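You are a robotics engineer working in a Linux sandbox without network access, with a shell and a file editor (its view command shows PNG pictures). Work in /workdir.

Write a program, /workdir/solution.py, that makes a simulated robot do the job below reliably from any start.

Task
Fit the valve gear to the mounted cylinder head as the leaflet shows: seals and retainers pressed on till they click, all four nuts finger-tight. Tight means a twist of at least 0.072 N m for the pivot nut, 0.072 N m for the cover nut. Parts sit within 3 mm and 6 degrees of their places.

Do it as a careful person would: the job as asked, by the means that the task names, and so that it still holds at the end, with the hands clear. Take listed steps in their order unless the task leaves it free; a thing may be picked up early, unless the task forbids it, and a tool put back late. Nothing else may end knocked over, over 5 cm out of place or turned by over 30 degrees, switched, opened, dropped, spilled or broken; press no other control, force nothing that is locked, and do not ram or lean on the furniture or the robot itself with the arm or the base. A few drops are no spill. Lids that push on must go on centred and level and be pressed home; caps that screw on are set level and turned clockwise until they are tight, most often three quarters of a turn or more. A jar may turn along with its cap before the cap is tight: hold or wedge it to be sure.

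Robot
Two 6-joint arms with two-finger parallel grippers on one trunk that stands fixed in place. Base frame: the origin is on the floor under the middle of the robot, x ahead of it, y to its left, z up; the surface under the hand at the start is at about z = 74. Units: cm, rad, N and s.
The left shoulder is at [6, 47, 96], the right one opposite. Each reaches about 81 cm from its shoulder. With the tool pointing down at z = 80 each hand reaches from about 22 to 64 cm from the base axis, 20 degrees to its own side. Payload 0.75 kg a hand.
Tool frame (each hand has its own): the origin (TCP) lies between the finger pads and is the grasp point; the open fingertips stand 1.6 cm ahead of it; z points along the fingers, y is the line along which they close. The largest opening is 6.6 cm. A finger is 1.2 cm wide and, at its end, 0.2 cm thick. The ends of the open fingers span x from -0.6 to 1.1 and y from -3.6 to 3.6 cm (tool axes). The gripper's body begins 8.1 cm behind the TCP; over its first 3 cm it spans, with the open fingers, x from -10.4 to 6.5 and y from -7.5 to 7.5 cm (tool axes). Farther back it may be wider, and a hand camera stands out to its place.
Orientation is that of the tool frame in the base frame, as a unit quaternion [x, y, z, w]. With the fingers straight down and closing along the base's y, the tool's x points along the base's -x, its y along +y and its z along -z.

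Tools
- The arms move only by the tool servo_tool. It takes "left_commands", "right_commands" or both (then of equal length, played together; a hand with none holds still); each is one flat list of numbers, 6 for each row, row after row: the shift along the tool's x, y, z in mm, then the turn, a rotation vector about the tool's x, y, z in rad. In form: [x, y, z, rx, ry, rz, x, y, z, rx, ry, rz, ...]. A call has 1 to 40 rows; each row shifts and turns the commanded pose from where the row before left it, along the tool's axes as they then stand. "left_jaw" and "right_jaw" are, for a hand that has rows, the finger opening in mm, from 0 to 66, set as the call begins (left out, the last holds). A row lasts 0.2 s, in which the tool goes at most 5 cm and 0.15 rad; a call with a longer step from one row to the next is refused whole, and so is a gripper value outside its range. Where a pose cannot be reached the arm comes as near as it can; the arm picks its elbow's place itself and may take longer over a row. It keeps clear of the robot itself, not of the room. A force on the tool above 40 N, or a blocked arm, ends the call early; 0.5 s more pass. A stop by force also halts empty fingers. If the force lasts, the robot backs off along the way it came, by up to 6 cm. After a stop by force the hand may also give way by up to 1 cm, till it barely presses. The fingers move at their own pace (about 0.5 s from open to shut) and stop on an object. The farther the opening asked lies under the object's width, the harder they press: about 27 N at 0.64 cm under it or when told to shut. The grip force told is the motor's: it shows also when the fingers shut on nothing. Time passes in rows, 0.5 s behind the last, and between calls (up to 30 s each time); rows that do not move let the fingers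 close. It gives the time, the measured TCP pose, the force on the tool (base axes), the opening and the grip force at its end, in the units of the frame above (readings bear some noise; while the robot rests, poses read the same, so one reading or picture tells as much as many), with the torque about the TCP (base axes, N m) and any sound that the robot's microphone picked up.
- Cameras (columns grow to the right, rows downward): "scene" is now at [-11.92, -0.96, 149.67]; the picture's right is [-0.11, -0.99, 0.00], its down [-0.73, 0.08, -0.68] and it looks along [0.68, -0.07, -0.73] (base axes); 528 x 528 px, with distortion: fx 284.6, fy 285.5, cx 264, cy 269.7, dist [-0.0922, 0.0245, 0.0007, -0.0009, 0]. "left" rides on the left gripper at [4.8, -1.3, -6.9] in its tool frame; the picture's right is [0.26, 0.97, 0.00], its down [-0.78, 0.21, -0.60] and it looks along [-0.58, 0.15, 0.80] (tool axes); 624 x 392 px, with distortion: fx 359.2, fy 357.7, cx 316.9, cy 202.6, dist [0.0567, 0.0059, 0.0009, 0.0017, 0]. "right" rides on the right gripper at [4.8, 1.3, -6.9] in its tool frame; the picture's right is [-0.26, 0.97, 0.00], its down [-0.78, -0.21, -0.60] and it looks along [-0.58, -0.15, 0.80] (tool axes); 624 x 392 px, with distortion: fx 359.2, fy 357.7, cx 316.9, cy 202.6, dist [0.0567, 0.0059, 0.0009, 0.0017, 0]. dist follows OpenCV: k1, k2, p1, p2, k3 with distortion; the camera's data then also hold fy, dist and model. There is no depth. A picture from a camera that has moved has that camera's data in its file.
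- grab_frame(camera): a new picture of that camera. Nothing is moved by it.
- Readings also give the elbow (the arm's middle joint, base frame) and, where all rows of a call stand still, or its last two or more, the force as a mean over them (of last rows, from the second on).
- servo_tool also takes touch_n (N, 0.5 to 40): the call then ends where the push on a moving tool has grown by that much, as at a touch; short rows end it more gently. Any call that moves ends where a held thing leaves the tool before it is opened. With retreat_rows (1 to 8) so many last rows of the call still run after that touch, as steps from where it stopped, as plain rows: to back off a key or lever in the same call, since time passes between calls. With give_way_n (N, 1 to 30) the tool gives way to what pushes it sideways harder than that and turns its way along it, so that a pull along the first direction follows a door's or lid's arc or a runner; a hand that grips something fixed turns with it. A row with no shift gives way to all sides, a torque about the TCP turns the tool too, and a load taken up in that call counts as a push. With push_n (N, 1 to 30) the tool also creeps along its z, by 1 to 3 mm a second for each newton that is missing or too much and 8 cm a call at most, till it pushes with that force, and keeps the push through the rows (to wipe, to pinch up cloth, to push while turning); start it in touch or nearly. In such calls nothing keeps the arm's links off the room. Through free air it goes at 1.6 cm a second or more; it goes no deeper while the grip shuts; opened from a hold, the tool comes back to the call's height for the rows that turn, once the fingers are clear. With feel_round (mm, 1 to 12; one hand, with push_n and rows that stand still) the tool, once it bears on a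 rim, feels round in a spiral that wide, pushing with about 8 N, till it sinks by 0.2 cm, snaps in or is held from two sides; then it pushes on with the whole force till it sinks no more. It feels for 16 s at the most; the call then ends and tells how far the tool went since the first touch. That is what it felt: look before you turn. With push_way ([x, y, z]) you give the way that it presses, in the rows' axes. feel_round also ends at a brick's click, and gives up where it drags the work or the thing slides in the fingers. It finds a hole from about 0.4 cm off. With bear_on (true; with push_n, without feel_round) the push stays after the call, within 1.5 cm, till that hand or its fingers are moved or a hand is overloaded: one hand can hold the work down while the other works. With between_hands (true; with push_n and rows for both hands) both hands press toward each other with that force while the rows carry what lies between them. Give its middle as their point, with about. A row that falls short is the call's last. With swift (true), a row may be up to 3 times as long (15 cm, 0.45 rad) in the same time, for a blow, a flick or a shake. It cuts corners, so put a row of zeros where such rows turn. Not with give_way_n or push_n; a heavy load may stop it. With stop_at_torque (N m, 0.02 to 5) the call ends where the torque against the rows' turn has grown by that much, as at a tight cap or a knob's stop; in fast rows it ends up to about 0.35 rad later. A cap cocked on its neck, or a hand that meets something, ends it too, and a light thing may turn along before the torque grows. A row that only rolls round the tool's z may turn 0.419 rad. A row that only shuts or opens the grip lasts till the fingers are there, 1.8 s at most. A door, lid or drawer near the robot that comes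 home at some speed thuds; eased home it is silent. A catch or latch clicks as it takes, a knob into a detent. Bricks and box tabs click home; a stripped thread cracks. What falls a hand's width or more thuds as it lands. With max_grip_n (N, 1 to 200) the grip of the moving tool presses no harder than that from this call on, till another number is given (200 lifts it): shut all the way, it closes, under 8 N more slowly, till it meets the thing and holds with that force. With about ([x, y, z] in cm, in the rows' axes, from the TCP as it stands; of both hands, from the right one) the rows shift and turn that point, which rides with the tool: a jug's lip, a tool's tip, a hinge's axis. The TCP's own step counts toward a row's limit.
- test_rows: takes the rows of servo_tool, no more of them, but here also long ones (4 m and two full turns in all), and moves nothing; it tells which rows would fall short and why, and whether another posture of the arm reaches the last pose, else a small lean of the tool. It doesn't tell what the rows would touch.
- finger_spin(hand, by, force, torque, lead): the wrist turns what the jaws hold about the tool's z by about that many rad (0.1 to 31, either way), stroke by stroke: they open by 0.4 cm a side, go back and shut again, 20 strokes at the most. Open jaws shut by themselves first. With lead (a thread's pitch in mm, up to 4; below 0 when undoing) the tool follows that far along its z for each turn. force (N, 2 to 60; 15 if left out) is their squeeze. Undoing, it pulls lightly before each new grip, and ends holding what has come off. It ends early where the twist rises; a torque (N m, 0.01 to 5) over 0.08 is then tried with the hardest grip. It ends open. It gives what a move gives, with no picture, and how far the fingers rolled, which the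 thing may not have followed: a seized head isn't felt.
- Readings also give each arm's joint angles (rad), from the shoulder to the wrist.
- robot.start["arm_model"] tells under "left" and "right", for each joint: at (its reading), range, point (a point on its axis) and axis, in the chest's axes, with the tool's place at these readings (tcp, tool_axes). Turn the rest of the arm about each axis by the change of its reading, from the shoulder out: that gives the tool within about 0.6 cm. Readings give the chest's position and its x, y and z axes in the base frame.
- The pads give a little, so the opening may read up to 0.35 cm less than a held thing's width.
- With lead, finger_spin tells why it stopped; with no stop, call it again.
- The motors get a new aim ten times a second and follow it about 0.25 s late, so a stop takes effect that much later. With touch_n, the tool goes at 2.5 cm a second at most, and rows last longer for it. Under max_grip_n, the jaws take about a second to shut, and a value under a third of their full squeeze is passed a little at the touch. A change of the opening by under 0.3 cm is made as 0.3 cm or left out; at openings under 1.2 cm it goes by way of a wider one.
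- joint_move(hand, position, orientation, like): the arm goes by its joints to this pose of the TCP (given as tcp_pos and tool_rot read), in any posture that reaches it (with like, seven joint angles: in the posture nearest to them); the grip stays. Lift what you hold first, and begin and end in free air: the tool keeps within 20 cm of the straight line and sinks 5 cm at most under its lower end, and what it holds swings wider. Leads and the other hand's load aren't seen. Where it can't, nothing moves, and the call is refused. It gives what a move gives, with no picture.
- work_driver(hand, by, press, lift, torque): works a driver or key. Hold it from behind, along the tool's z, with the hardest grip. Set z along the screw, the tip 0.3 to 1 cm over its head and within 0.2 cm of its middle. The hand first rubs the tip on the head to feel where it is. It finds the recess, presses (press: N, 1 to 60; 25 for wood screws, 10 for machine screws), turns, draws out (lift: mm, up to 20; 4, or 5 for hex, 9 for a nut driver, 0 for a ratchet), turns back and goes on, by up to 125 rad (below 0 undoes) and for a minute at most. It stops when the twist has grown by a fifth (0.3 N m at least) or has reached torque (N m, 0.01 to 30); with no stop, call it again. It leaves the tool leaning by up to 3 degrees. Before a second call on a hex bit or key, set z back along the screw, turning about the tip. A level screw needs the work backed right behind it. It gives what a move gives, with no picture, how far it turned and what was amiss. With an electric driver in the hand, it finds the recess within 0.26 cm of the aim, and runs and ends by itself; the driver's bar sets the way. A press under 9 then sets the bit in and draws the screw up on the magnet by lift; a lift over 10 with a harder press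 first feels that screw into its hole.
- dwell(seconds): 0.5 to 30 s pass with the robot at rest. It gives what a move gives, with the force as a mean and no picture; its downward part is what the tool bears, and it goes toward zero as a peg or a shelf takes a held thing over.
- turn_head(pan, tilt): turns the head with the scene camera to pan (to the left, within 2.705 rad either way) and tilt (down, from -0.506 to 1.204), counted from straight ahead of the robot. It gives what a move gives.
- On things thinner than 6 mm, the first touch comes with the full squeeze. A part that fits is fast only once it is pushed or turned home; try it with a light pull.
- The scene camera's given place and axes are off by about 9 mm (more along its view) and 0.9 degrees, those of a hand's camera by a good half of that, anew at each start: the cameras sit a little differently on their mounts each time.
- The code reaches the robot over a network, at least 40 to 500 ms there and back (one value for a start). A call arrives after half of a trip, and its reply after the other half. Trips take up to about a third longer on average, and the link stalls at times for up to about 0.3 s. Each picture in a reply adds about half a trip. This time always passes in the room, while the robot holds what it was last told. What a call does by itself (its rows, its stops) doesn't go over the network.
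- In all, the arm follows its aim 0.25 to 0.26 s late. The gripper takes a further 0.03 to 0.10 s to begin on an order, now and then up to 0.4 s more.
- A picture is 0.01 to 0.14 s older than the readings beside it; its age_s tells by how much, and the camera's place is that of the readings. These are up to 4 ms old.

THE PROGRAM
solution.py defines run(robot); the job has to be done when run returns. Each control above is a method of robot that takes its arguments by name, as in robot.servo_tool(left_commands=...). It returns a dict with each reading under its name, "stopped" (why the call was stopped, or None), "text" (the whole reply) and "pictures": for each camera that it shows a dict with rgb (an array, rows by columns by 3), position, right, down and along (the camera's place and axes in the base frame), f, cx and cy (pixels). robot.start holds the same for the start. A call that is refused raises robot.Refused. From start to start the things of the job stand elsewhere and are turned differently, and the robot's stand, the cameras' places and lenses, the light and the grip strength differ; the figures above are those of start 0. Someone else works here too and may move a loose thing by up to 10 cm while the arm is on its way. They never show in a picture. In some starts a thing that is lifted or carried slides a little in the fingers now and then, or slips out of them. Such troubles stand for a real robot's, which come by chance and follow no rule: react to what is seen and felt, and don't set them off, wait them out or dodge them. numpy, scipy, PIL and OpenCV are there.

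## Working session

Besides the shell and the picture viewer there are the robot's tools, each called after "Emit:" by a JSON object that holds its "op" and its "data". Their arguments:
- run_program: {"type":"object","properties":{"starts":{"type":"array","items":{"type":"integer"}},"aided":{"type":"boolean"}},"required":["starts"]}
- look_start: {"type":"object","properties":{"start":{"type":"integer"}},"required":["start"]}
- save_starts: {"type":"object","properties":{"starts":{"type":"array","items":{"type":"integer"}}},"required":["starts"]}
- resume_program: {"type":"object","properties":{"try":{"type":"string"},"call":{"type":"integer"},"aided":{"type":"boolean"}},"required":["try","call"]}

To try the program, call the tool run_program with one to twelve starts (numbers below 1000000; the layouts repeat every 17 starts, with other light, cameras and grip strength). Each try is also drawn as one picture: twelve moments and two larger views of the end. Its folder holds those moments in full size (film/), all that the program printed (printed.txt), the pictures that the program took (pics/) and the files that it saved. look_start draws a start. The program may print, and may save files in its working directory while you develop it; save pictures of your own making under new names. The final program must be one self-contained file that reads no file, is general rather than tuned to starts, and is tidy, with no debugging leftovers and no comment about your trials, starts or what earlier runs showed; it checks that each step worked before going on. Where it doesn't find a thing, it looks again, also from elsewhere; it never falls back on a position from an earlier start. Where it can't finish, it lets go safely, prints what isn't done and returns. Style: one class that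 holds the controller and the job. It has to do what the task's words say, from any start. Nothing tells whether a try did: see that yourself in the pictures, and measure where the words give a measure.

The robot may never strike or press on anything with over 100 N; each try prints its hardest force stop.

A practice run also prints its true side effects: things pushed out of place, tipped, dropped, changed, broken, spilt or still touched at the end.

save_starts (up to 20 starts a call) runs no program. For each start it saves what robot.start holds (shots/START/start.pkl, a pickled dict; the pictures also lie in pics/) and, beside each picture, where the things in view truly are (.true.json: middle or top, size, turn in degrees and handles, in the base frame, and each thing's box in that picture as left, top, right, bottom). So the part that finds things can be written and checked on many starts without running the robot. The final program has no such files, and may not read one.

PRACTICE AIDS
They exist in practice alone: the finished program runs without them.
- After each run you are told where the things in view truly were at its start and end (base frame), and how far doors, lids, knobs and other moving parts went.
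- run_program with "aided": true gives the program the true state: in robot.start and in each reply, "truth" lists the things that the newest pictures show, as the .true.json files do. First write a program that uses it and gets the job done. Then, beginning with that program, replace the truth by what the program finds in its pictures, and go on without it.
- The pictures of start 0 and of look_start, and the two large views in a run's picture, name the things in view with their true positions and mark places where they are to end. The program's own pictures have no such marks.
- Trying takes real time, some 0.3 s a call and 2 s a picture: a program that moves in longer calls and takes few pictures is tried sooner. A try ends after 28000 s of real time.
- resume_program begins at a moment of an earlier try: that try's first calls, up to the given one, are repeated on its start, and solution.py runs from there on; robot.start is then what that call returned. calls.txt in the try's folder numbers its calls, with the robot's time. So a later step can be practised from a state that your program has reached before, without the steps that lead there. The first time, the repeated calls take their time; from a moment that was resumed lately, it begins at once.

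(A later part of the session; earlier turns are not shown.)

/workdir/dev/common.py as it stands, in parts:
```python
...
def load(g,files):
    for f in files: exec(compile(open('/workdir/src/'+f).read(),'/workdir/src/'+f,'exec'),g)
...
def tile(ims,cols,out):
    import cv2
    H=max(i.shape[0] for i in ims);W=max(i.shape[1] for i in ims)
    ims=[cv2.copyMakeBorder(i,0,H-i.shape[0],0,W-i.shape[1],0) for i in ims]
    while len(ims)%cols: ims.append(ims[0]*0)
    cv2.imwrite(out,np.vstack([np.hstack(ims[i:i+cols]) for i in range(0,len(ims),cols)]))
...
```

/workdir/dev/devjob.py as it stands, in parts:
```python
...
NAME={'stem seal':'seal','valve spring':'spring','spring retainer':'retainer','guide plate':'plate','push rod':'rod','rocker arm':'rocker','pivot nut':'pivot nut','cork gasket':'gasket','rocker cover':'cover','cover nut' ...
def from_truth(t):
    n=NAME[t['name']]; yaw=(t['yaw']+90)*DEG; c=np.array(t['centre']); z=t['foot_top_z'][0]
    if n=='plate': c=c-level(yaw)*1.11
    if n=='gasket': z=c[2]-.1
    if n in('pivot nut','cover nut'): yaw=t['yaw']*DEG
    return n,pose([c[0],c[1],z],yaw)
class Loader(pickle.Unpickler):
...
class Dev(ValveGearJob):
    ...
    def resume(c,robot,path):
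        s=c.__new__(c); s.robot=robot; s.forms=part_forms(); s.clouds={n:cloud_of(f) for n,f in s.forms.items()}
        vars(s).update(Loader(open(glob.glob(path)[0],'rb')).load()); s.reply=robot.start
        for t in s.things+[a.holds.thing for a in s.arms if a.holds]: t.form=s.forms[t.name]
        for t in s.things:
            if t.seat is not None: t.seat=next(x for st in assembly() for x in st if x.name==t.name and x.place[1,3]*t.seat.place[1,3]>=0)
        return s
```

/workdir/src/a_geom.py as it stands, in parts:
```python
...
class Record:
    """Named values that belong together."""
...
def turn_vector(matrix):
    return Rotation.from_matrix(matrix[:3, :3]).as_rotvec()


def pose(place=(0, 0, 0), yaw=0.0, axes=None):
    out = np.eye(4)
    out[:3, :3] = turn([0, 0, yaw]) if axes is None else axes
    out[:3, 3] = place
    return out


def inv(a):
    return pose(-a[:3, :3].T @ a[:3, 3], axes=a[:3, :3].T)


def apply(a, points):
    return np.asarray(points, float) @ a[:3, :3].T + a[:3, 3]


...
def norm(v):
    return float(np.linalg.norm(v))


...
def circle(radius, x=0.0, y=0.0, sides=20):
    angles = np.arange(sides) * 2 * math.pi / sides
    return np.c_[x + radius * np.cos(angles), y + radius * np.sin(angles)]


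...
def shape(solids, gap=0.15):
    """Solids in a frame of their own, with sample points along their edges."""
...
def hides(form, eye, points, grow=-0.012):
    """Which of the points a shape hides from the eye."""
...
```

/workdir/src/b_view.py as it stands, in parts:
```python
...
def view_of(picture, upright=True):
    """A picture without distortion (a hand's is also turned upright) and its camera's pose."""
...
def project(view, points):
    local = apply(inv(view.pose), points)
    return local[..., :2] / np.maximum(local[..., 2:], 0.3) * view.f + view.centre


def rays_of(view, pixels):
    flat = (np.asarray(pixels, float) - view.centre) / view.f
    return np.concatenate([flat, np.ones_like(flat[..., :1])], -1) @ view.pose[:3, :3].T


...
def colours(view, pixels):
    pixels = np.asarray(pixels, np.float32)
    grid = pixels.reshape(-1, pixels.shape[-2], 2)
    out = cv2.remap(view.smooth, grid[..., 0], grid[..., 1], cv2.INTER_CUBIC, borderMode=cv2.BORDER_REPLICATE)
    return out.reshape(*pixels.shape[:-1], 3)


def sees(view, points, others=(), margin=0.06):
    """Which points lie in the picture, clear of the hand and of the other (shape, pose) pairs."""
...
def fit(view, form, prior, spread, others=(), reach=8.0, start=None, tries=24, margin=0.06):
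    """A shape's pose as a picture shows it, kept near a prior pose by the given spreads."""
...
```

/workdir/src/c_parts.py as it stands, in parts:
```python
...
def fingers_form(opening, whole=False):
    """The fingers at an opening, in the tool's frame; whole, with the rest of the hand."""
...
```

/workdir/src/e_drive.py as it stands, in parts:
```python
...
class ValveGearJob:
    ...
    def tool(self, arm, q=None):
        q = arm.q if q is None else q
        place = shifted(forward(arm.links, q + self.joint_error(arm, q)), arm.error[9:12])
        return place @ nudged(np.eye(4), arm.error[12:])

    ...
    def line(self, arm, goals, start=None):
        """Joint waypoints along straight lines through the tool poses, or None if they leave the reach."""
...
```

Emit:
{"op": "run_program", "data": {"starts": [1,2,3,21,7,26,12,14], "aided": true}}

```text
start 1: the program ran to its end; ended at 155 s after 57 calls; force stops 0; side effects: none; picture: runs/016_start1/film.png
truly, at the start (base frame, cm): valve spring middle [51.9, 42.9, 75.5], turned -59.0 degrees; push rod middle [40.5, 46.0, 79.8], turned -90.0 degrees; rocker arm middle [61.1, 20.9, 74.5], turned -22.0 degrees; valve spring middle [56.6, 32.2, 75.5], turned -82.0 degrees; push rod middle [40.5, 42.0, 79.8], turned -90.0 degrees; rocker arm middle [43.0, 12.3, 74.5], turned 61.0 degrees; guide plate middle [41.6, -10.4, 74.8], turned 54.0 degrees; cork gasket middle [53.8, 4.4, 74.6], turned -90.0 degrees; rocker cover middle [58.9, 55.0, 77.5], turned 114.0 degrees; stem seal middle [38.2, 30.5, 74.4], turned -51.0 degrees; stem seal middle [43.6, 51.2, 74.4], turned -107.0 degrees; spring retainer middle [37.3, 23.1, 74.4], turned -61.0 degrees; spring retainer middle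 [33.8, 0.2, 74.4], turned -149.0 degrees; pivot nut middle [53.1, 36.5, 74.6], turned -144.0 degrees; pivot nut middle [31.6, 50.8, 74.6], turned -122.0 degrees; cover nut middle [36.6, 5.5, 74.5], turned 160.0 degrees
truly, at the end (base frame, cm): rocker arm middle [61.1, 20.9, 74.5], turned -22.0 degrees; rocker arm middle [43.0, 12.3, 74.5], turned 61.0 degrees; guide plate middle [41.6, -10.4, 74.8], turned 54.0 degrees; cork gasket middle [53.8, 4.4, 74.6], turned -90.0 degrees; spring retainer middle [37.3, 23.1, 74.4], turned -61.0 degrees; spring retainer middle [33.8, 0.2, 74.4], turned -149.0 degrees; valve gear leaflet middle [77.0, 14.1, 87.3], turned -83.0 degrees; black banded socket middle [31.3, -41.7, 75.5], turned -90.0 degrees; green banded socket middle [31.3, -36.1, 75.5], turned -90.0 degrees; white banded socket middle [36.7, -44.5, 75.5], turned -90.0 degrees; yellow banded socket middle [36.7, -38.9, 75.5], turned -90.0 degrees; orange banded socket middle [31.3, -30.5, 75.5], turned -90.0 degrees; pink banded socket middle [36.7, -33.3, 75.5], turned -90.0 degrees; call-out tray middle [54.5, -42.0, 75.4], turned -90.0 degrees

start 2: the program ran to its end; ended at 145 s after 54 calls; force stops 0; side effects: none; picture: runs/016_start2/film.png
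truly, at the start (base frame, cm): valve spring middle [42.4, 9.1, 75.5], turned -89.0 degrees; push rod middle [45.5, 26.0, 79.8], turned -90.0 degrees; rocker arm middle [37.8, 4.5, 74.5], turned -4.0 degrees; valve spring middle [41.9, -7.3, 75.5], turned 105.0 degrees; push rod middle [45.5, 22.0, 79.8], turned -90.0 degrees; rocker arm middle [51.4, -30.7, 74.5], turned -79.0 degrees; guide plate middle [41.8, -31.5, 74.8], turned 102.0 degrees; cork gasket middle [57.5, -20.3, 74.8], turned -90.0 degrees; rocker cover middle [55.2, 30.9, 77.5], turned 113.0 degrees; stem seal middle [44.3, 14.4, 74.4], turned -127.0 degrees; stem seal middle [45.9, -23.6, 74.4], turned -63.0 degrees; spring retainer middle [45.8, -17.8, 74.4], turned 3.0 degrees; spring retainer middle [50.0, 16.3, 74.4], turned -53.0 degrees; pivot nut middle [34.1, 22.8, 74.6], turned -113.0 degrees; pivot nut middle [55.4, 14.8, 74.6], turned -173.0 degrees; cover nut middle [48.1, -5.7, 74.5], turned 26.0 degrees
truly, at the end (base frame, cm): valve spring middle [42.4, 9.1, 75.5], turned -89.0 degrees; push rod middle [45.5, 26.0, 79.8], turned -90.0 degrees; rocker arm middle [37.8, 4.5, 74.5], turned -4.0 degrees; valve spring middle [41.9, -7.3, 75.5], turned 105.0 degrees; push rod middle [45.5, 22.0, 79.8], turned -90.0 degrees; rocker arm middle [51.4, -30.7, 74.5], turned -79.0 degrees; guide plate middle [41.8, -31.5, 74.8], turned 102.0 degrees; cork gasket middle [57.5, -20.3, 74.8], turned -90.0 degrees; rocker cover middle [55.2, 30.9, 77.5], turned 113.0 degrees; stem seal middle [45.9, -23.6, 74.4], turned -63.0 degrees; spring retainer middle [45.8, -17.8, 74.4], turned 3.0 degrees; spring retainer middle [50.0, 16.3, 74.4], turned -53.0 degrees; pivot nut middle [34.1,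 22.8, 74.6], turned -113.0 degrees; cover nut middle [48.1, -5.7, 74.5], turned 26.0 degrees; cover nut middle [36.0, 15.6, 74.5], turned -117.0 degrees; orange banded socket middle [36.3, -50.5, 75.5], turned -90.0 degrees

start 3: the program ran to its end; ended at 149 s after 55 calls; force stops 0; side effects: none; picture: runs/016_start3/film.png
truly, at the start (base frame, cm): valve spring middle [42.1, 21.4, 75.5], turned 133.0 degrees; push rod middle [45.5, 31.0, 79.8], turned -90.0 degrees; rocker arm middle [42.9, -8.7, 74.5], turned -100.0 degrees; valve spring middle [50.3, 24.3, 75.5], turned 180.0 degrees; push rod middle [45.5, 27.0, 79.8], turned -90.0 degrees; rocker arm middle [34.6, -14.0, 74.5], turned 160.0 degrees; guide plate middle [45.1, -17.8, 74.8], turned -97.0 degrees; cork gasket middle [57.9, -8.9, 74.6], turned -88.0 degrees; rocker cover middle [60.5, 37.1, 77.5], turned 82.0 degrees; stem seal middle [62.9, 21.1, 74.4], turned -48.0 degrees; stem seal middle [37.0, -0.1, 74.4], turned -59.0 degrees; spring retainer middle [45.1, -3.5, 74.4], turned -38.0 degrees; spring retainer middle [34.9, 4.9, 74.4], turned -174.0 degrees; pivot nut middle [53.4, 16.1, 74.6], turned -165.0 degrees; pivot nut middle [35.3, -21.7, 74.6], turned 163.0 degrees; cover nut middle [58.6, 21.1, 74.5], turned -6.0 degrees
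truly, at the end (base frame, cm): valve spring middle [42.1, 21.4, 75.5], turned 133.0 degrees; push rod middle [45.5, 31.0, 79.8], turned -90.0 degrees; rocker arm middle [42.9, -8.7, 74.5], turned -100.0 degrees; valve spring middle [50.3, 24.3, 75.5], turned 180.0 degrees; push rod middle [45.5, 27.0, 79.8], turned -90.0 degrees; rocker arm middle [34.6, -14.0, 74.5], turned 160.0 degrees; guide plate middle [45.1, -17.8, 74.8], turned -97.0 degrees; cork gasket middle [57.9, -8.9, 74.6], turned -88.0 degrees; rocker cover middle [60.5, 37.1, 77.5], turned 82.0 degrees; stem seal middle [62.9, 21.1, 74.4], turned -48.0 degrees; spring retainer middle [45.1, -3.5, 74.4], turned -38.0 degrees; spring retainer middle [34.9, 4.9, 74.4], turned -174.0 degrees; pivot nut middle [35.3, -21.7, 74.6], turned 163.0 degrees; thrust washer middle [50.5, 50.0, 74.9], turned -90.0 degrees; clutch hub middle [58.5, 58.8, 76.1], turned -90.0 degrees; bronze bush middle [43.5, 50.0, 74.6], turned -90.0 degrees

start 21: the program ran to its end; ended at 162 s after 56 calls; force stops 0; side effects: none; picture: runs/016_start21/film.png
truly, at the start (base frame, cm): valve spring middle [31.4, 24.4, 75.5], turned 92.0 degrees; push rod middle [40.5, 31.0, 79.8], turned -90.0 degrees; rocker arm middle [28.6, 1.9, 74.5], turned 4.0 degrees; valve spring middle [47.2, 16.1, 75.5], turned -112.0 degrees; push rod middle [40.5, 27.0, 79.8], turned -90.0 degrees; rocker arm middle [44.3, -7.1, 74.5], turned -13.0 degrees; guide plate middle [39.8, 0.5, 74.8], turned -10.0 degrees; cork gasket middle [56.0, -9.4, 74.6], turned -88.0 degrees; rocker cover middle [57.7, 36.0, 77.5], turned -26.0 degrees; stem seal middle [32.3, 28.9, 74.4], turned 76.0 degrees; stem seal middle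 [39.3, -23.4, 74.4], turned -28.0 degrees; spring retainer middle [61.4, 4.8, 74.4], turned 159.0 degrees; spring retainer middle [38.6, 14.7, 74.4], turned -39.0 degrees; pivot nut middle [61.2, 17.7, 74.6], turned 8.0 degrees; pivot nut middle [38.1, 22.3, 74.6], turned -36.0 degrees; cover nut middle [37.6, -17.5, 74.5], turned -139.0 degrees
truly, at the end (base frame, cm): valve spring middle [31.4, 24.4, 75.5], turned 92.0 degrees; push rod middle [40.5, 31.0, 79.8], turned -90.0 degrees; rocker arm middle [28.6, 1.9, 74.5], turned 4.0 degrees; valve spring middle [47.2, 16.1, 75.5], turned -112.0 degrees; push rod middle [40.5, 27.0, 79.8], turned -90.0 degrees; rocker arm middle [44.3, -7.1, 74.5], turned -13.0 degrees; guide plate middle [39.8, 0.5, 74.8], turned -10.0 degrees; cork gasket middle [56.0, -9.4, 74.6], turned -88.0 degrees; rocker cover middle [57.7, 36.0, 77.5], turned -26.0 degrees; stem seal middle [39.3, -23.4, 74.4], turned -28.0 degrees; spring retainer middle [61.4, 4.8, 74.4], turned 159.0 degrees; spring retainer middle [38.6, 14.7, 74.4], turned -39.0 degrees; pivot nut middle [61.2, 17.7, 74.6], turned 8.0 degrees; cover nut middle [37.6, -17.5, 74.5], turned -139.0 degrees; valve gear leaflet middle [76.3, -1.8, 87.3], turned -92.0 degrees; orange banded socket middle [31.3, -45.5, 75.5], turned -90.0 degrees

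start 7: the program ran to its end; ended at 162 s after 55 calls; force stops 0; side effects: none; picture: runs/016_start7/film.png
truly, at the start (base frame, cm): valve spring middle [31.2, 12.3, 75.5], turned -40.0 degrees; push rod middle [40.5, 16.0, 79.8], turned -90.0 degrees; rocker arm middle [37.3, 0.6, 74.5], turned 121.0 degrees; valve spring middle [33.1, 24.3, 75.5], turned 173.0 degrees; push rod middle [40.5, 12.0, 79.8], turned -90.0 degrees; rocker arm middle [37.3, -42.1, 74.5], turned 113.0 degrees; guide plate middle [36.8, -20.9, 74.8], turned 93.0 degrees; cork gasket middle [53.0, -29.3, 74.9], turned -86.0 degrees; rocker cover middle [56.1, 16.6, 77.5], turned 155.0 degrees; stem seal middle [51.6, 2.3, 74.4], turned -61.0 degrees; spring retainer middle [41.0, -28.0, 74.4], turned -61.0 degrees; spring retainer middle [62.8, -29.6, 74.4], turned -79.0 degrees; pivot nut middle [29.8, -16.3, 74.6], turned 87.0 degrees; cover nut middle [48.0, -41.1, 74.5], turned 1.0 degrees; cover nut middle [60.0, -19.2, 74.5], turned -100.0 degrees; bronze bush middle [38.5, 35.0, 74.6], turned -90.0 degrees
truly, at the end (base frame, cm): valve spring middle [31.2, 12.3, 75.5], turned -40.0 degrees; push rod middle [40.5, 16.0, 79.8], turned -90.0 degrees; rocker arm middle [37.3, 0.6, 74.5], turned 121.0 degrees; valve spring middle [33.1, 24.3, 75.5], turned 173.0 degrees; push rod middle [40.5, 12.0, 79.8], turned -90.0 degrees; rocker arm middle [37.3, -42.1, 74.5], turned 113.0 degrees; guide plate middle [36.8, -20.9, 74.8], turned 93.0 degrees; cork gasket middle [53.0, -29.3, 74.9], turned -86.0 degrees; rocker cover middle [56.1, 16.6, 77.5], turned 155.0 degrees; stem seal middle [51.6, 2.3, 74.4], turned -61.0 degrees; spring retainer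 middle [41.0, -28.0, 74.4], turned -61.0 degrees; spring retainer middle [62.8, -29.6, 74.4], turned -79.0 degrees; pivot nut middle [59.4, -9.3, 74.6], turned 134.0 degrees; pivot nut middle [29.8, -16.3, 74.6], turned 87.0 degrees; cover nut middle [60.0, -19.2, 74.5], turned -100.0 degrees; valve gear leaflet middle [77.2, -16.7, 87.3], turned -95.0 degrees

start 26: the program ran to its end; ended at 167 s after 57 calls; force stops 0; side effects: none; picture: runs/016_start26/film.png
truly, at the start (base frame, cm): valve spring middle [58.4, 25.1, 75.5], turned -152.0 degrees; push rod middle [45.5, 21.0, 79.8], turned -90.0 degrees; rocker arm middle [47.4, -18.2, 74.5], turned -61.0 degrees; valve spring middle [46.5, -6.0, 75.5], turned 61.0 degrees; push rod middle [45.5, 17.0, 79.8], turned -90.0 degrees; rocker arm middle [35.4, -18.7, 74.5], turned -147.0 degrees; guide plate middle [47.1, -37.1, 74.8], turned 7.0 degrees; cork gasket middle [58.6, -20.8, 74.6], turned -95.0 degrees; rocker cover middle [62.2, 10.8, 77.5], turned 21.0 degrees; stem seal middle [62.2, 20.9, 74.4], turned 103.0 degrees; stem seal middle [42.0, 4.2, 74.4], turned -93.0 degrees; spring retainer middle [57.5, 31.7, 74.4], turned -67.0 degrees; spring retainer middle [49.8, -26.1, 74.4], turned 98.0 degrees; pivot nut middle [67.6, -17.3, 74.6], turned -28.0 degrees; pivot nut middle [46.4, -13.1, 74.6], turned -161.0 degrees; cover nut middle [39.0, 13.5, 74.5], turned 66.0 degrees
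truly, at the end (base frame, cm): valve spring middle [58.4, 25.1, 75.5], turned -152.0 degrees; rocker arm middle [47.4, -18.2, 74.5], turned -61.0 degrees; valve spring middle [46.5, -6.0, 75.5], turned 61.0 degrees; rocker arm middle [35.4, -18.7, 74.5], turned -147.0 degrees; guide plate middle [47.1, -37.1, 74.8], turned 7.0 degrees; cork gasket middle [58.6, -20.8, 74.6], turned -95.0 degrees; rocker cover middle [62.2, 10.8, 77.5], turned 21.0 degrees; stem seal middle [62.2, 20.9, 74.4], turned 103.0 degrees; spring retainer middle [57.5, 31.7, 74.4], turned -67.0 degrees; pivot nut middle [46.4, -13.1, 74.6], turned -161.0 degrees; thrust washer middle [50.5, 40.0, 74.9], turned -90.0 degrees; clutch hub middle [58.5, 48.8, 76.1], turned -90.0 degrees; bronze bush middle [43.5, 40.0, 74.6], turned -90.0 degrees; steel plate middle [42.5, 50.0, 74.9], turned -90.0 degrees; orange banded socket middle [36.3, -55.5, 75.5], turned -90.0 degrees; clutch basket middle [58.5, 63.5, 75.7], turned -90.0 degrees

start 12: the program ran to its end; ended at 169 s after 57 calls; force stops 0; side effects: none; picture: runs/016_start12/film.png
truly, at the start (base frame, cm): valve spring middle [44.8, 32.6, 75.5], turned 176.0 degrees; push rod middle [35.5, 26.0, 79.8], turned -90.0 degrees; rocker arm middle [27.3, -19.2, 74.5], turned -78.0 degrees; valve spring middle [33.4, -5.1, 75.5], turned 73.0 degrees; push rod middle [35.5, 22.0, 79.8], turned -90.0 degrees; rocker arm middle [32.6, 9.6, 74.5], turned 161.0 degrees; guide plate middle [39.5, -31.6, 74.8], turned 19.0 degrees; cork gasket middle [48.1, -18.7, 74.9], turned -94.0 degrees; rocker cover middle [53.1, 17.1, 77.5], turned 85.0 degrees; stem seal middle [43.4, 26.2, 74.4], turned 132.0 degrees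; stem seal middle [34.1, -20.9, 74.4], turned 147.0 degrees; spring retainer middle [27.1, -11.9, 74.4], turned 138.0 degrees; spring retainer middle [33.9, 1.9, 74.4], turned -38.0 degrees; pivot nut middle [25.5, 27.3, 74.6], turned -61.0 degrees; pivot nut middle [27.5, 16.5, 74.6], turned 156.0 degrees; cover nut middle [43.8, 19.6, 74.5], turned 121.0 degrees
truly, at the end (base frame, cm): valve spring middle [44.8, 32.6, 75.5], turned 176.0 degrees; push rod middle [35.5, 26.0, 79.8], turned -90.0 degrees; rocker arm middle [27.3, -19.2, 74.5], turned -78.0 degrees; valve spring middle [33.4, -5.1, 75.5], turned 73.0 degrees; push rod middle [35.5, 22.0, 79.8], turned -90.0 degrees; rocker arm middle [32.6, 9.6, 74.5], turned 161.0 degrees; guide plate middle [39.5, -31.6, 74.8], turned 19.0 degrees; cork gasket middle [48.1, -18.7, 74.9], turned -94.0 degrees; rocker cover middle [53.1, 17.1, 77.5], turned 85.0 degrees; stem seal middle [43.4, 26.2, 74.4], turned 132.0 degrees; stem seal middle [34.1, -20.9, 74.4], turned 147.0 degrees; spring retainer middle [27.1, -11.9, 74.4], turned 138.0 degrees; spring retainer middle [33.9, 1.9, 74.4], turned -38.0 degrees; pivot nut middle [25.5, 27.3, 74.6], turned -61.0 degrees; pivot nut middle [27.5, 16.5, 74.6], turned 156.0 degrees; cover nut middle [43.8, 19.6, 74.5], turned 121.0 degrees

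start 14: the program ran to its end; ended at 167 s after 57 calls; force stops 0; side effects: none; picture: runs/016_start14/film.png
truly, at the start (base frame, cm): valve spring middle [29.4, 8.1, 75.5], turned 132.0 degrees; push rod middle [40.5, 6.0, 79.8], turned -90.0 degrees; rocker arm middle [34.2, -20.8, 74.5], turned -120.0 degrees; valve spring middle [48.1, -7.9, 75.5], turned 53.0 degrees; push rod middle [40.5, 2.0, 79.8], turned -90.0 degrees; rocker arm middle [49.2, -26.6, 74.5], turned -96.0 degrees; guide plate middle [34.9, -31.8, 74.8], turned -104.0 degrees; cork gasket middle [56.3, -41.3, 74.6], turned -87.0 degrees; rocker cover middle [55.0, 6.9, 77.5], turned 168.0 degrees; stem seal middle [35.2, -1.4, 74.4], turned -1.0 degrees; stem seal middle [62.2, -3.0, 74.4], turned 153.0 degrees; spring retainer middle [35.5, -8.0, 74.4], turned 168.0 degrees; spring retainer middle [32.8, -40.9, 74.4], turned 66.0 degrees; pivot nut middle [41.8, -21.9, 74.6], turned -177.0 degrees; cover nut middle [59.0, -28.9, 74.5], turned 122.0 degrees; cover nut middle [58.7, -6.9, 74.5], turned -1.0 degrees
truly, at the end (base frame, cm): valve spring middle [29.4, 8.1, 75.5], turned 132.0 degrees; push rod middle [40.5, 6.0, 79.8], turned -90.0 degrees; rocker arm middle [34.2, -20.8, 74.5], turned -120.0 degrees; valve spring middle [48.1, -7.9, 75.5], turned 53.0 degrees; push rod middle [40.5, 2.0, 79.8], turned -90.0 degrees; rocker arm middle [49.2, -26.6, 74.5], turned -96.0 degrees; guide plate middle [34.9, -31.8, 74.8], turned -104.0 degrees; cork gasket middle [56.3, -41.3, 74.6], turned -87.0 degrees; rocker cover middle [55.0, 6.9, 77.5], turned 168.0 degrees; stem seal middle [35.2, -1.4, 74.4], turned -1.0 degrees; stem seal middle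 [62.2, -3.0, 74.4], turned 153.0 degrees; spring retainer middle [35.5, -8.0, 74.4], turned 168.0 degrees; spring retainer middle [32.8, -40.9, 74.4], turned 66.0 degrees; pivot nut middle [41.8, -21.9, 74.6], turned -177.0 degrees; pivot nut middle [57.9, -14.1, 74.6], turned -75.0 degrees; cover nut middle [59.0, -28.9, 74.5], turned 122.0 degrees
```

```bash
cd /workdir; cut -c1-150 runs/016_start7/log.txt | head -40; grep -h "fingers\|head \[" runs/016_*/log.txt | cut -c1-140; cd runs/016_start7; python - <<'E'
import sys; sys.path.insert(0,'/workdir/dev')
from common import *
import cv2
tile([cv2.resize(cv2.imread('v%03d.jpg'%k),None,fx=.42,fy=.42,interpolation=cv2.INTER_AREA) for k in range(11,20)],3,'/tmp/m.png')
E
```

```text
7 #4 head [48.73 -8.04] 0.73 leaflet [ 76.38 -16.68] 0.95
32 #12 fingers [0.71 0.78 0.75 0.71] [-0.33 -0.36 -0.33 -0.34]
32 #12   v1 head score 0.76 len 644 sur 0.6 mm [  7.9 -14.2   7. ] deg [-1.4  0.2 -4. ]
32 #12   v2 head score 0.77 len 710 sur 2.0 mm [ 9.2 14.5 -4.6] deg [ 0.9 -1.8  0.8]
32 #12   v3 head score 0.78 len 955 sur 0.6 mm [ 0.1 -0.1  0.7] deg [0.3 0.3 0.2]
32 #12   v4 head score 0.76 len 820 sur 1.5 mm [ 0.9 -0.9  1.3] deg [-0.   0.6 -0.1]
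61 #21 fingers [0.72 0.64 0.71 0.72] [-0.87 -0.89 -0.86 -0.87]
61 #21   v5 head score 0.70 len 669 sur 0.7 mm [ 3.3 -5.7  0.1] deg [ 0.6  1.1 -2.5]
61 #21   v6 head score 0.67 len 792 sur 1.9 mm [-5.9 -6.6 -4.6] deg [-1.1  0.4  0. ]
61 #21   v7 head score 0.67 len 940 sur 0.5 mm [ 0.3 -1.4  0.2] deg [-0.2  0.1 -0.2]
61 #21   v8 head score 0.72 len 928 sur 1.4 mm [1.1 1.2 1. ] deg [0.2 0.5 0.1]
61 #23 lookouts 440
69 #25   v11 head score 0.84 len 39 sur 0.9 mm [-0.3 -0.6 -0.9] deg [ 0.4 -0.1  0.1]
69 #25 explored right 824.08
77 #27   v12 head score 0.73 len 442 sur 0.9 mm [-1.1  0.5  0.2] deg [ 0.2  0.2 -0.1]
77 #27 explored right 709.48
86 #29   v13 head score 0.71 len 259 sur 0.9 mm [ 0.1 -0.1 -1.7] deg [-0.4  0.   0.1]
86 #29 explored right 619.94
96 #32   v14 head score 0.00 len 0 sur 0.0 mm [0. 0. 0.] deg [0. 0. 0.]
96 #32 explored right 534.8
99 #34   v15 head score 0.71 len 399 sur 1.1 mm [0.2 1.1 0.1] deg [ 0.2 -0.  -0.2]
99 #34 explored right 466.09
107 #36   v16 head score 0.68 len 362 sur 0.9 mm [-0.1  0.1  1. ] deg [0.1 0.3 0.2]
107 #36 explored right 402.07
114 #38   v17 head score 0.00 len 0 sur 0.0 mm [0. 0. 0.] deg [0. 0. 0.]
114 #38 explored right 348.85
122 #41   v18 head score 0.79 len 54 sur 1.0 mm [-0.9  1.3 -1.7] deg [-0.2 -0.   0.2]
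122 #41 explored left 274.99
130 #43   v19 head score 0.00 len 0 sur 0.0 mm [0. 0. 0.] deg [0. 0. 0.]
130 #43 explored left 245.89
139 #46   v20 head score 0.68 len 873 sur 0.5 mm [0.5 0.  0.3] deg [0.1 0.  0. ]
139 #46 explored right 213.62
142 #48   v21 head score 0.90 len 11 sur 0.3 mm [-0.1  0.4 -0.2] deg [ 0.2  0.2 -0.1]
142 #48 explored right 186.27
145 #50   v22 head score 0.85 len 81 sur 0.5 mm [ 0.4 -0.   0.8] deg [-0.  0. -0.]
145 #50 explored right 163.9
153 #52   v23 head score 0.69 len 153 sur 0.7 mm [-0.7  0.1 -0.3] deg [ 0.2  0.2 -0. ]
153 #52 explored right 145.21
162 #54   v24 head score 0.65 len 765 sur 0.3 mm [ 0.1 -0.2  0.1] deg [ 0.  -0.1  0.1]
162 #54 explored right 133.89
8 #4 head [49.02 22.51] 0.72 leaflet [76.43 14.67] 0.92
31 #12 fingers [0.68 0.74 0.7  0.65] [-0.71 -0.52 -0.71 -0.71]
62 #22 fingers [0.73 0.7  0.64 0.7 ] [-0.3  -0.29 -0.31 -0.3 ]
8 #4 head [45.91  1.75] 0.75 leaflet [75.07  5.66] 0.98
32 #12 fingers [0.7  0.73 0.73 0.63] [-0.39 -0.32 -0.2  -0.37]
62 #21 fingers [0.7  0.77 0.75 0.68] [0.94 0.97 0.94 0.95]
7 #4 head [ 50.76 -17.72] 0.73 leaflet [ 77.71 -22.17] 0.96
35 #13 fingers [0.75 0.77 0.7  0.72] [-0.75 -0.73 -0.66 -0.75]
64 #22 fingers [0.73 0.75 0.69 0.74] [0.28 0.29 0.49 0.28]
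8 #4 head [53.42  2.84] 0.72 leaflet [81.95  8.48] 0.96
36 #12 fingers [0.69 0.76 0.72 0.59] [-0.11 -0.08 -0.11 -0.12]
69 #21 fingers [0.71 0.69 0.73 0.73] [0.23 0.24 0.24 0.23]
8 #4 head [49.06  8.01] 0.72 leaflet [75.83 -0.39] 0.96
32 #12 fingers [0.75 0.73 0.77 0.65] [0.35 0.36 0.35 0.35]
62 #21 fingers [0.68 0.65 0.69 0.7 ] [-0.11 -0.01 -0.11 -0.11]
8 #4 head [54.72 -4.5 ] 0.69 leaflet [83.78 -5.55] 0.95
35 #12 fingers [0.74 0.7  0.71 0.68] [0.29 0.32 0.31 0.29]
66 #21 fingers [0.73 0.69 0.73 0.72] [-0.12 -0.14 -0.13 -0.13]
8 #4 head [54.55  4.98] 0.72 leaflet [81.32 -2.58] 0.98
34 #12 fingers [0.62 0.71 0.69 0.67] [-0.87 -0.84 -0.87 -0.86]
64 #21 fingers [0.76 0.71 0.75 0.76] [0.29 0.29 0.3  0.29]
7 #4 head [48.73 -8.04] 0.73 leaflet [ 76.38 -16.68] 0.95
32 #12 fingers [0.71 0.78 0.75 0.71] [-0.33 -0.36 -0.33 -0.34]
61 #21 fingers [0.72 0.64 0.71 0.72] [-0.87 -0.89 -0.86 -0.87]
```

View /tmp/m.png

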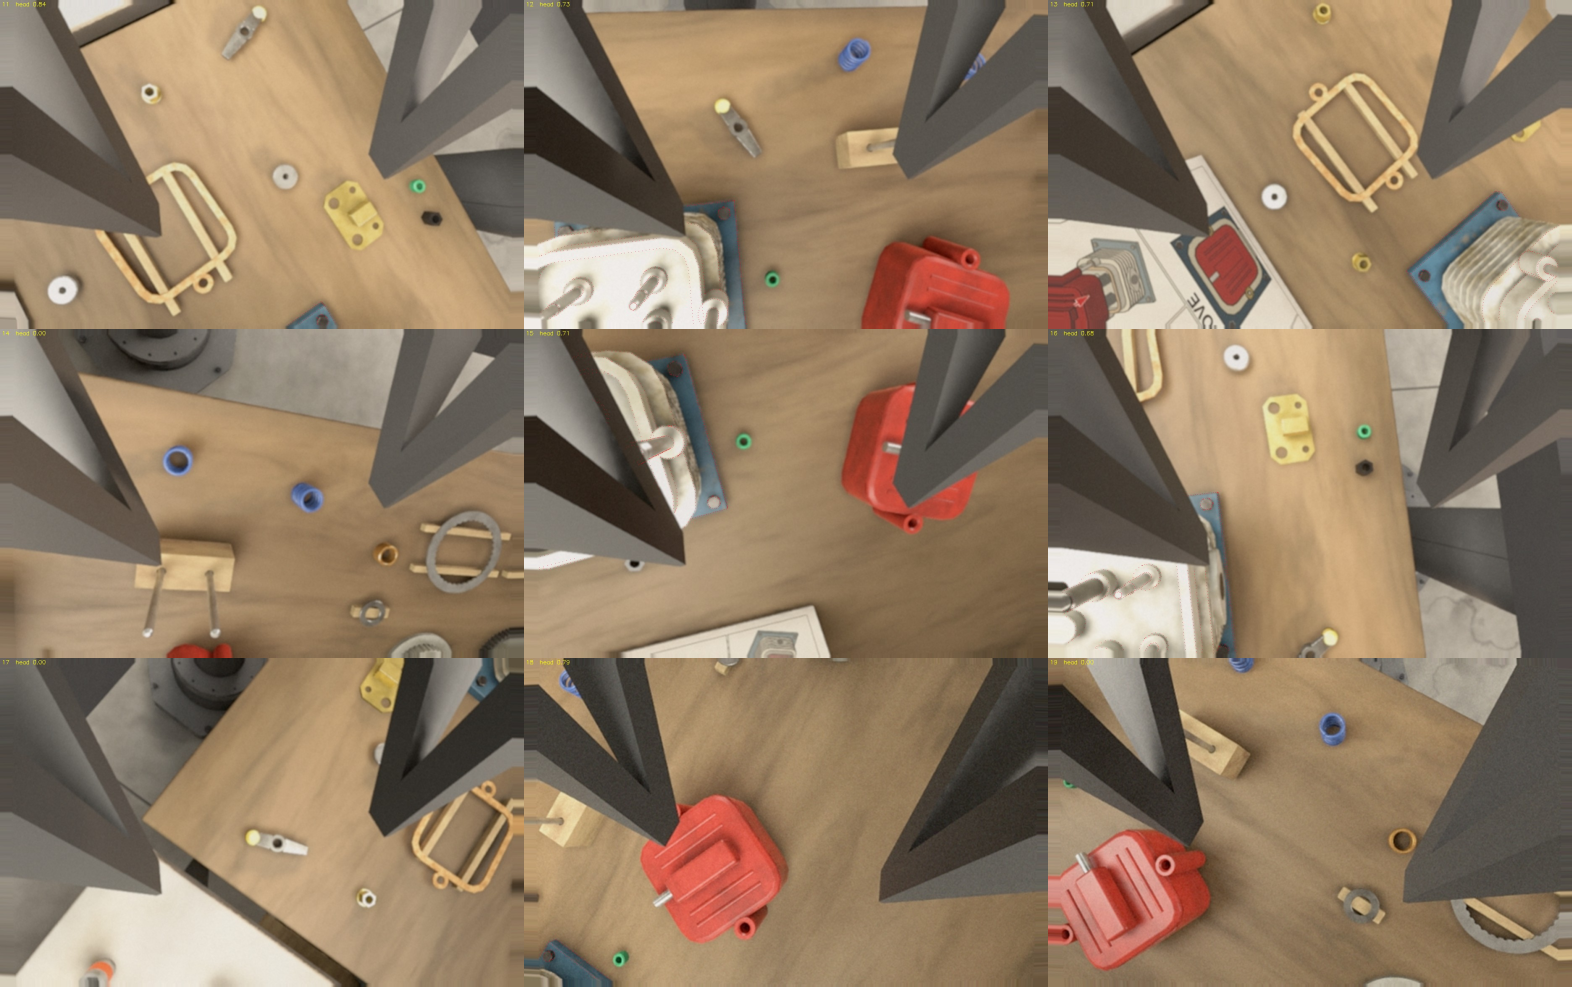

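```bash
cd /workdir; cat >> src/b_view.py <<'E'


def mask_of(view, form, place, grow=0.0):
    """The pixels that a shape covers."""
    mask, corners = np.zeros(view.valid.shape, bool), project(view, apply(place, form.corners))
    pad = 2 + grow * view.f / max(norm(apply(place, form.centre) - view.pose[:3, 3]) - form.radius, 3)
    (u0, v0), (u1, v1) = (np.clip(p, 0, view.size).astype(int) for p in (corners.min(0) - pad, corners.max(0) + pad))
    if u1 > u0 and v1 > v0:
        step = 2 if form.radius > 4 else 1
        pixels = np.stack(np.meshgrid(np.arange(u0, u1, step), np.arange(v0, v1, step)), -1)
        eye, back = view.pose[:3, 3], inv(place)
        hit = hides(form, apply(back, eye), apply(back, eye + 99 * rays_of(view, pixels.reshape(-1, 2))), grow)
        mask[v0:v1, u0:u1] = np.kron(hit.reshape(pixels.shape[:2]), np.ones((step, step), bool))[:v1 - v0, :u1 - u0]
    return mask


def hues_of(rgb, table):
    """Colours as green and blue against red, counted from the table's colour, in logarithms."""
    logs = np.log((rgb + 8) / (table + 8))
    return logs[..., 1:] - logs[..., :1]
E
cat > dev/data.py <<'E'
exec(open('/workdir/dev/devjob.py').read())
def load_run(path,ck='ck_end.pkl',first=11):
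    J=Dev.resume(Record(start=None),path+'/'+ck); J.note=lambda *a:None; views=[]; T={}
    for f in sorted(glob.glob(path+'/v*.pkl')):
        d=Loader(open(f,'rb')).load(); T.update({str(t['centre']):t for t in d['truth']})
        if int(f[-7:-4])<first: continue
        v=view_of(d['picture']); v.arm=J.arms[d['hand']=='right']; v.q=d['q']; v.opening=d['opening']; v.tag=f[-7:-4]
        v.held=[(fingers_form(round(v.opening,2)),inv(v.arm.mount))]; v.pose=J.tool(v.arm,v.q)@v.arm.mount; views.append(v)
    c=np.mean([t['centre'] for t in T.values() if t['name']=='push rod'],0); c[2]=74
    J.head0=c+[9.5,-22,0]; W=J.head.pose@inv(pose(J.head0))
    truth=[(n,W@p) for n,p in (from_truth(t) for t in T.values() if t['name'] in NAME)]+[('stand',W@pose(c))]
    return J,views,truth
E
cat > dev/col1.py <<'E'
exec(open('/workdir/dev/data.py').read())
import collections
S=collections.defaultdict(list); P=collections.defaultdict(list)
for path in sorted(glob.glob('/workdir/runs/016_*')):
    J,views,truth=load_run(path)
    for v in views:
        hand=mask_of(v,v.held[0][0],v.pose@v.held[0][1],.06)
        g=J.table.reshape(-1,3); g=g[sees(v,g,[(J.head.form,J.head.pose)])]
        table=np.median(colours(v,project(v,g)[None])[0],0); S['table'].append(np.log(table[1:]/table[0]))
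        for n,p in truth:
            form=J.forms[n]; pts=apply(p,J.clouds[n][::5])
            if sees(v,pts,[(J.head.form,J.head.pose)]).mean()<.9: continue
            f=fit(v,form,p,[.5,.5,.1,.01,.01,.05],reach=8,tries=40)
            m=mask_of(v,form,f.pose,-.05)&~hand&v.valid
            if m.sum()<5: continue
            h=hues_of(v.smooth[m],table); b=np.log((v.smooth[m].mean(1)+8)/(table.mean()+8))
            S[n].append([f.score,f.length,*np.median(h,0),np.median(b),np.percentile(b,15),norm((f.pose-p)[:2,3])]); P[n].append(h[np.random.randint(len(h),size=60)])
for n,r in S.items():
    r=np.array(r); print('%-10s %3d'%(n,len(r)),' | '.join(' '.join('%.2f'%x for x in np.percentile(c,[2,50,98])) for c in r.T))
im=np.full((600,1500,3),255,np.uint8)
for k,(n,h) in enumerate(P.items()):
    ox,oy=k%6*250,k//6*300; cv2.rectangle(im,(ox,oy),(ox+250,oy+300),(0,0,0)); cv2.line(im,(ox+110,oy),(ox+110,oy+300),(200,200,200)); cv2.line(im,(ox,oy+200),(ox+250,oy+200),(200,200,200)); cv2.putText(im,n,(ox+4,oy+14),0,.5,(0,0,0))
    for a,b in np.vstack(h): cv2.circle(im,(int(ox+110+a*100),int(oy+200-b*100)),0,(255,0,0))
cv2.imwrite('/tmp/m.png',im)
E
time python dev/col1.py
```

```text
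table      112 -0.42 -0.22 -0.13 | -0.79 -0.58 -0.39
rocker      43 0.57 0.69 0.76 | 61.55 85.37 97.01 | 0.11 0.14 0.17 | 0.27 0.33 0.41 | -0.41 0.04 0.42 | -0.64 -0.16 0.13 | 0.03 0.11 0.24
plate       25 0.81 0.88 0.93 | 94.82 125.32 139.80 | 0.03 0.06 0.25 | -0.27 -0.21 0.52 | 0.14 0.25 0.65 | -0.08 0.11 0.46 | 0.03 0.15 0.29
cover nut   61 0.52 0.77 0.85 | 30.96 51.85 69.33 | -0.01 0.05 0.21 | -0.44 -0.23 0.30 | -0.29 0.12 0.55 | -0.63 -0.24 0.10 | 0.02 0.09 0.27
retainer    54 0.58 0.72 0.90 | 28.35 39.19 48.24 | 0.12 0.17 0.26 | 0.34 0.41 0.53 | -0.05 0.33 0.63 | -0.69 0.17 0.46 | 0.04 0.12 0.41
seal        59 0.60 0.78 0.86 | 19.06 24.62 28.11 | 0.29 0.91 1.15 | 0.49 0.80 1.00 | -0.72 -0.07 0.27 | -1.27 -0.54 0.03 | 0.02 0.09 0.37
stand       26 0.50 0.62 0.68 | 58.57 93.22 114.84 | 0.00 0.03 0.10 | -0.07 -0.00 0.07 | 0.05 0.28 0.51 | -0.59 0.03 0.28 | 0.05 0.23 0.48
spring      52 0.62 0.73 0.85 | 37.10 53.26 67.33 | 0.25 0.37 0.55 | 0.81 1.04 1.32 | -0.41 -0.15 0.09 | -0.81 -0.51 -0.17 | 0.03 0.12 0.38
rod         38 0.45 0.69 0.79 | 15.81 55.16 79.97 | 0.04 0.07 0.18 | 0.07 0.16 0.38 | -0.34 -0.00 0.31 | -0.86 -0.17 0.23 | 0.03 0.15 0.56
pivot nut   56 0.35 0.85 0.92 | 22.51 31.53 36.80 | 0.02 0.07 0.21 | 0.11 0.22 0.43 | -1.34 -0.98 -0.32 | -1.90 -1.34 -0.92 | 0.02 0.10 0.39
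cover       13 0.62 0.68 0.76 | 324.32 360.79 396.21 | -0.81 -0.71 -0.47 | -0.73 -0.60 -0.31 | -0.26 -0.03 0.09 | -0.47 -0.26 -0.14 | 0.03 0.10 0.20
gasket      14 0.59 0.84 0.89 | 197.43 293.58 375.14 | -0.11 -0.05 0.05 | -0.31 -0.19 0.01 | -0.05 0.39 0.58 | -0.56 0.26 0.42 | 0.06 0.15 0.22
real	0m17.455s
user	0m20.412s
sys	0m0.479s
```

View /tmp/m.png

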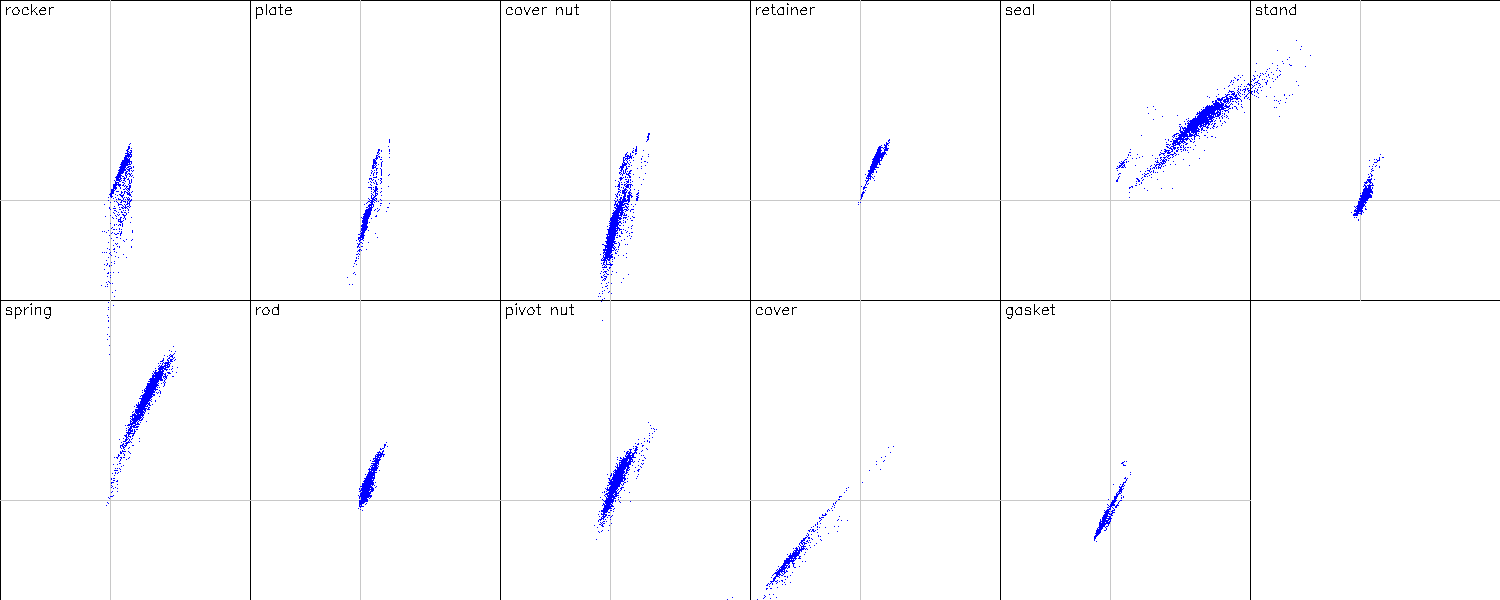

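```bash
cd /workdir; cat > dev/st1.py <<'E'
exec(open('/workdir/dev/data.py').read())
ims=[]
for path in ('016_start7','016_start3','016_start2','016_start14'):
    J,views,truth=load_run('/workdir/runs/'+path); p=[p for n,p in truth if n=='gasket'][0]
    v=max(views,key=lambda v:sees(v,apply(p,J.clouds['gasket']),[(J.head.form,J.head.pose)]).mean())
    f=fit(v,J.forms['gasket'],p,[.5,.5,.3,.08,.08,.05],reach=8,tries=40)
    g=np.array([[(p[0,3]-x,p[1,3]-y,74.8) for y in np.arange(-9,9,.05)] for x in np.arange(-9,9,.05)])
    im=colours(v,project(v,g))[...,::-1].clip(0,255).astype(np.uint8).copy()
    for k in range(0,360,20): im[k,:6]=0; im[:6,k]=0
    ims.append(im); print(path,f.score,f.pose[2,3],np.degrees(turn_vector(f.pose)),p[:2,3]-J.head.pose[:2,3])
tile(ims,4,'/tmp/m.png')
E
python dev/st1.py
```

```text
016_start7 0.8610914857681603 74.68029569396786 [-0.01  0.28  4.65] [  3.15 -21.28]
016_start3 0.8515357305842138 74.41777647792924 [-4.07  0.04  1.17] [  2.73 -15.93]
016_start2 0.89623728085123 74.60339894308049 [ 4.27 -4.66  0.13] [  2.63 -22.29]
016_start14 0.9282899550248073 74.45696323000251 [3.34 0.58 3.53] [  6.5  -23.25]
```

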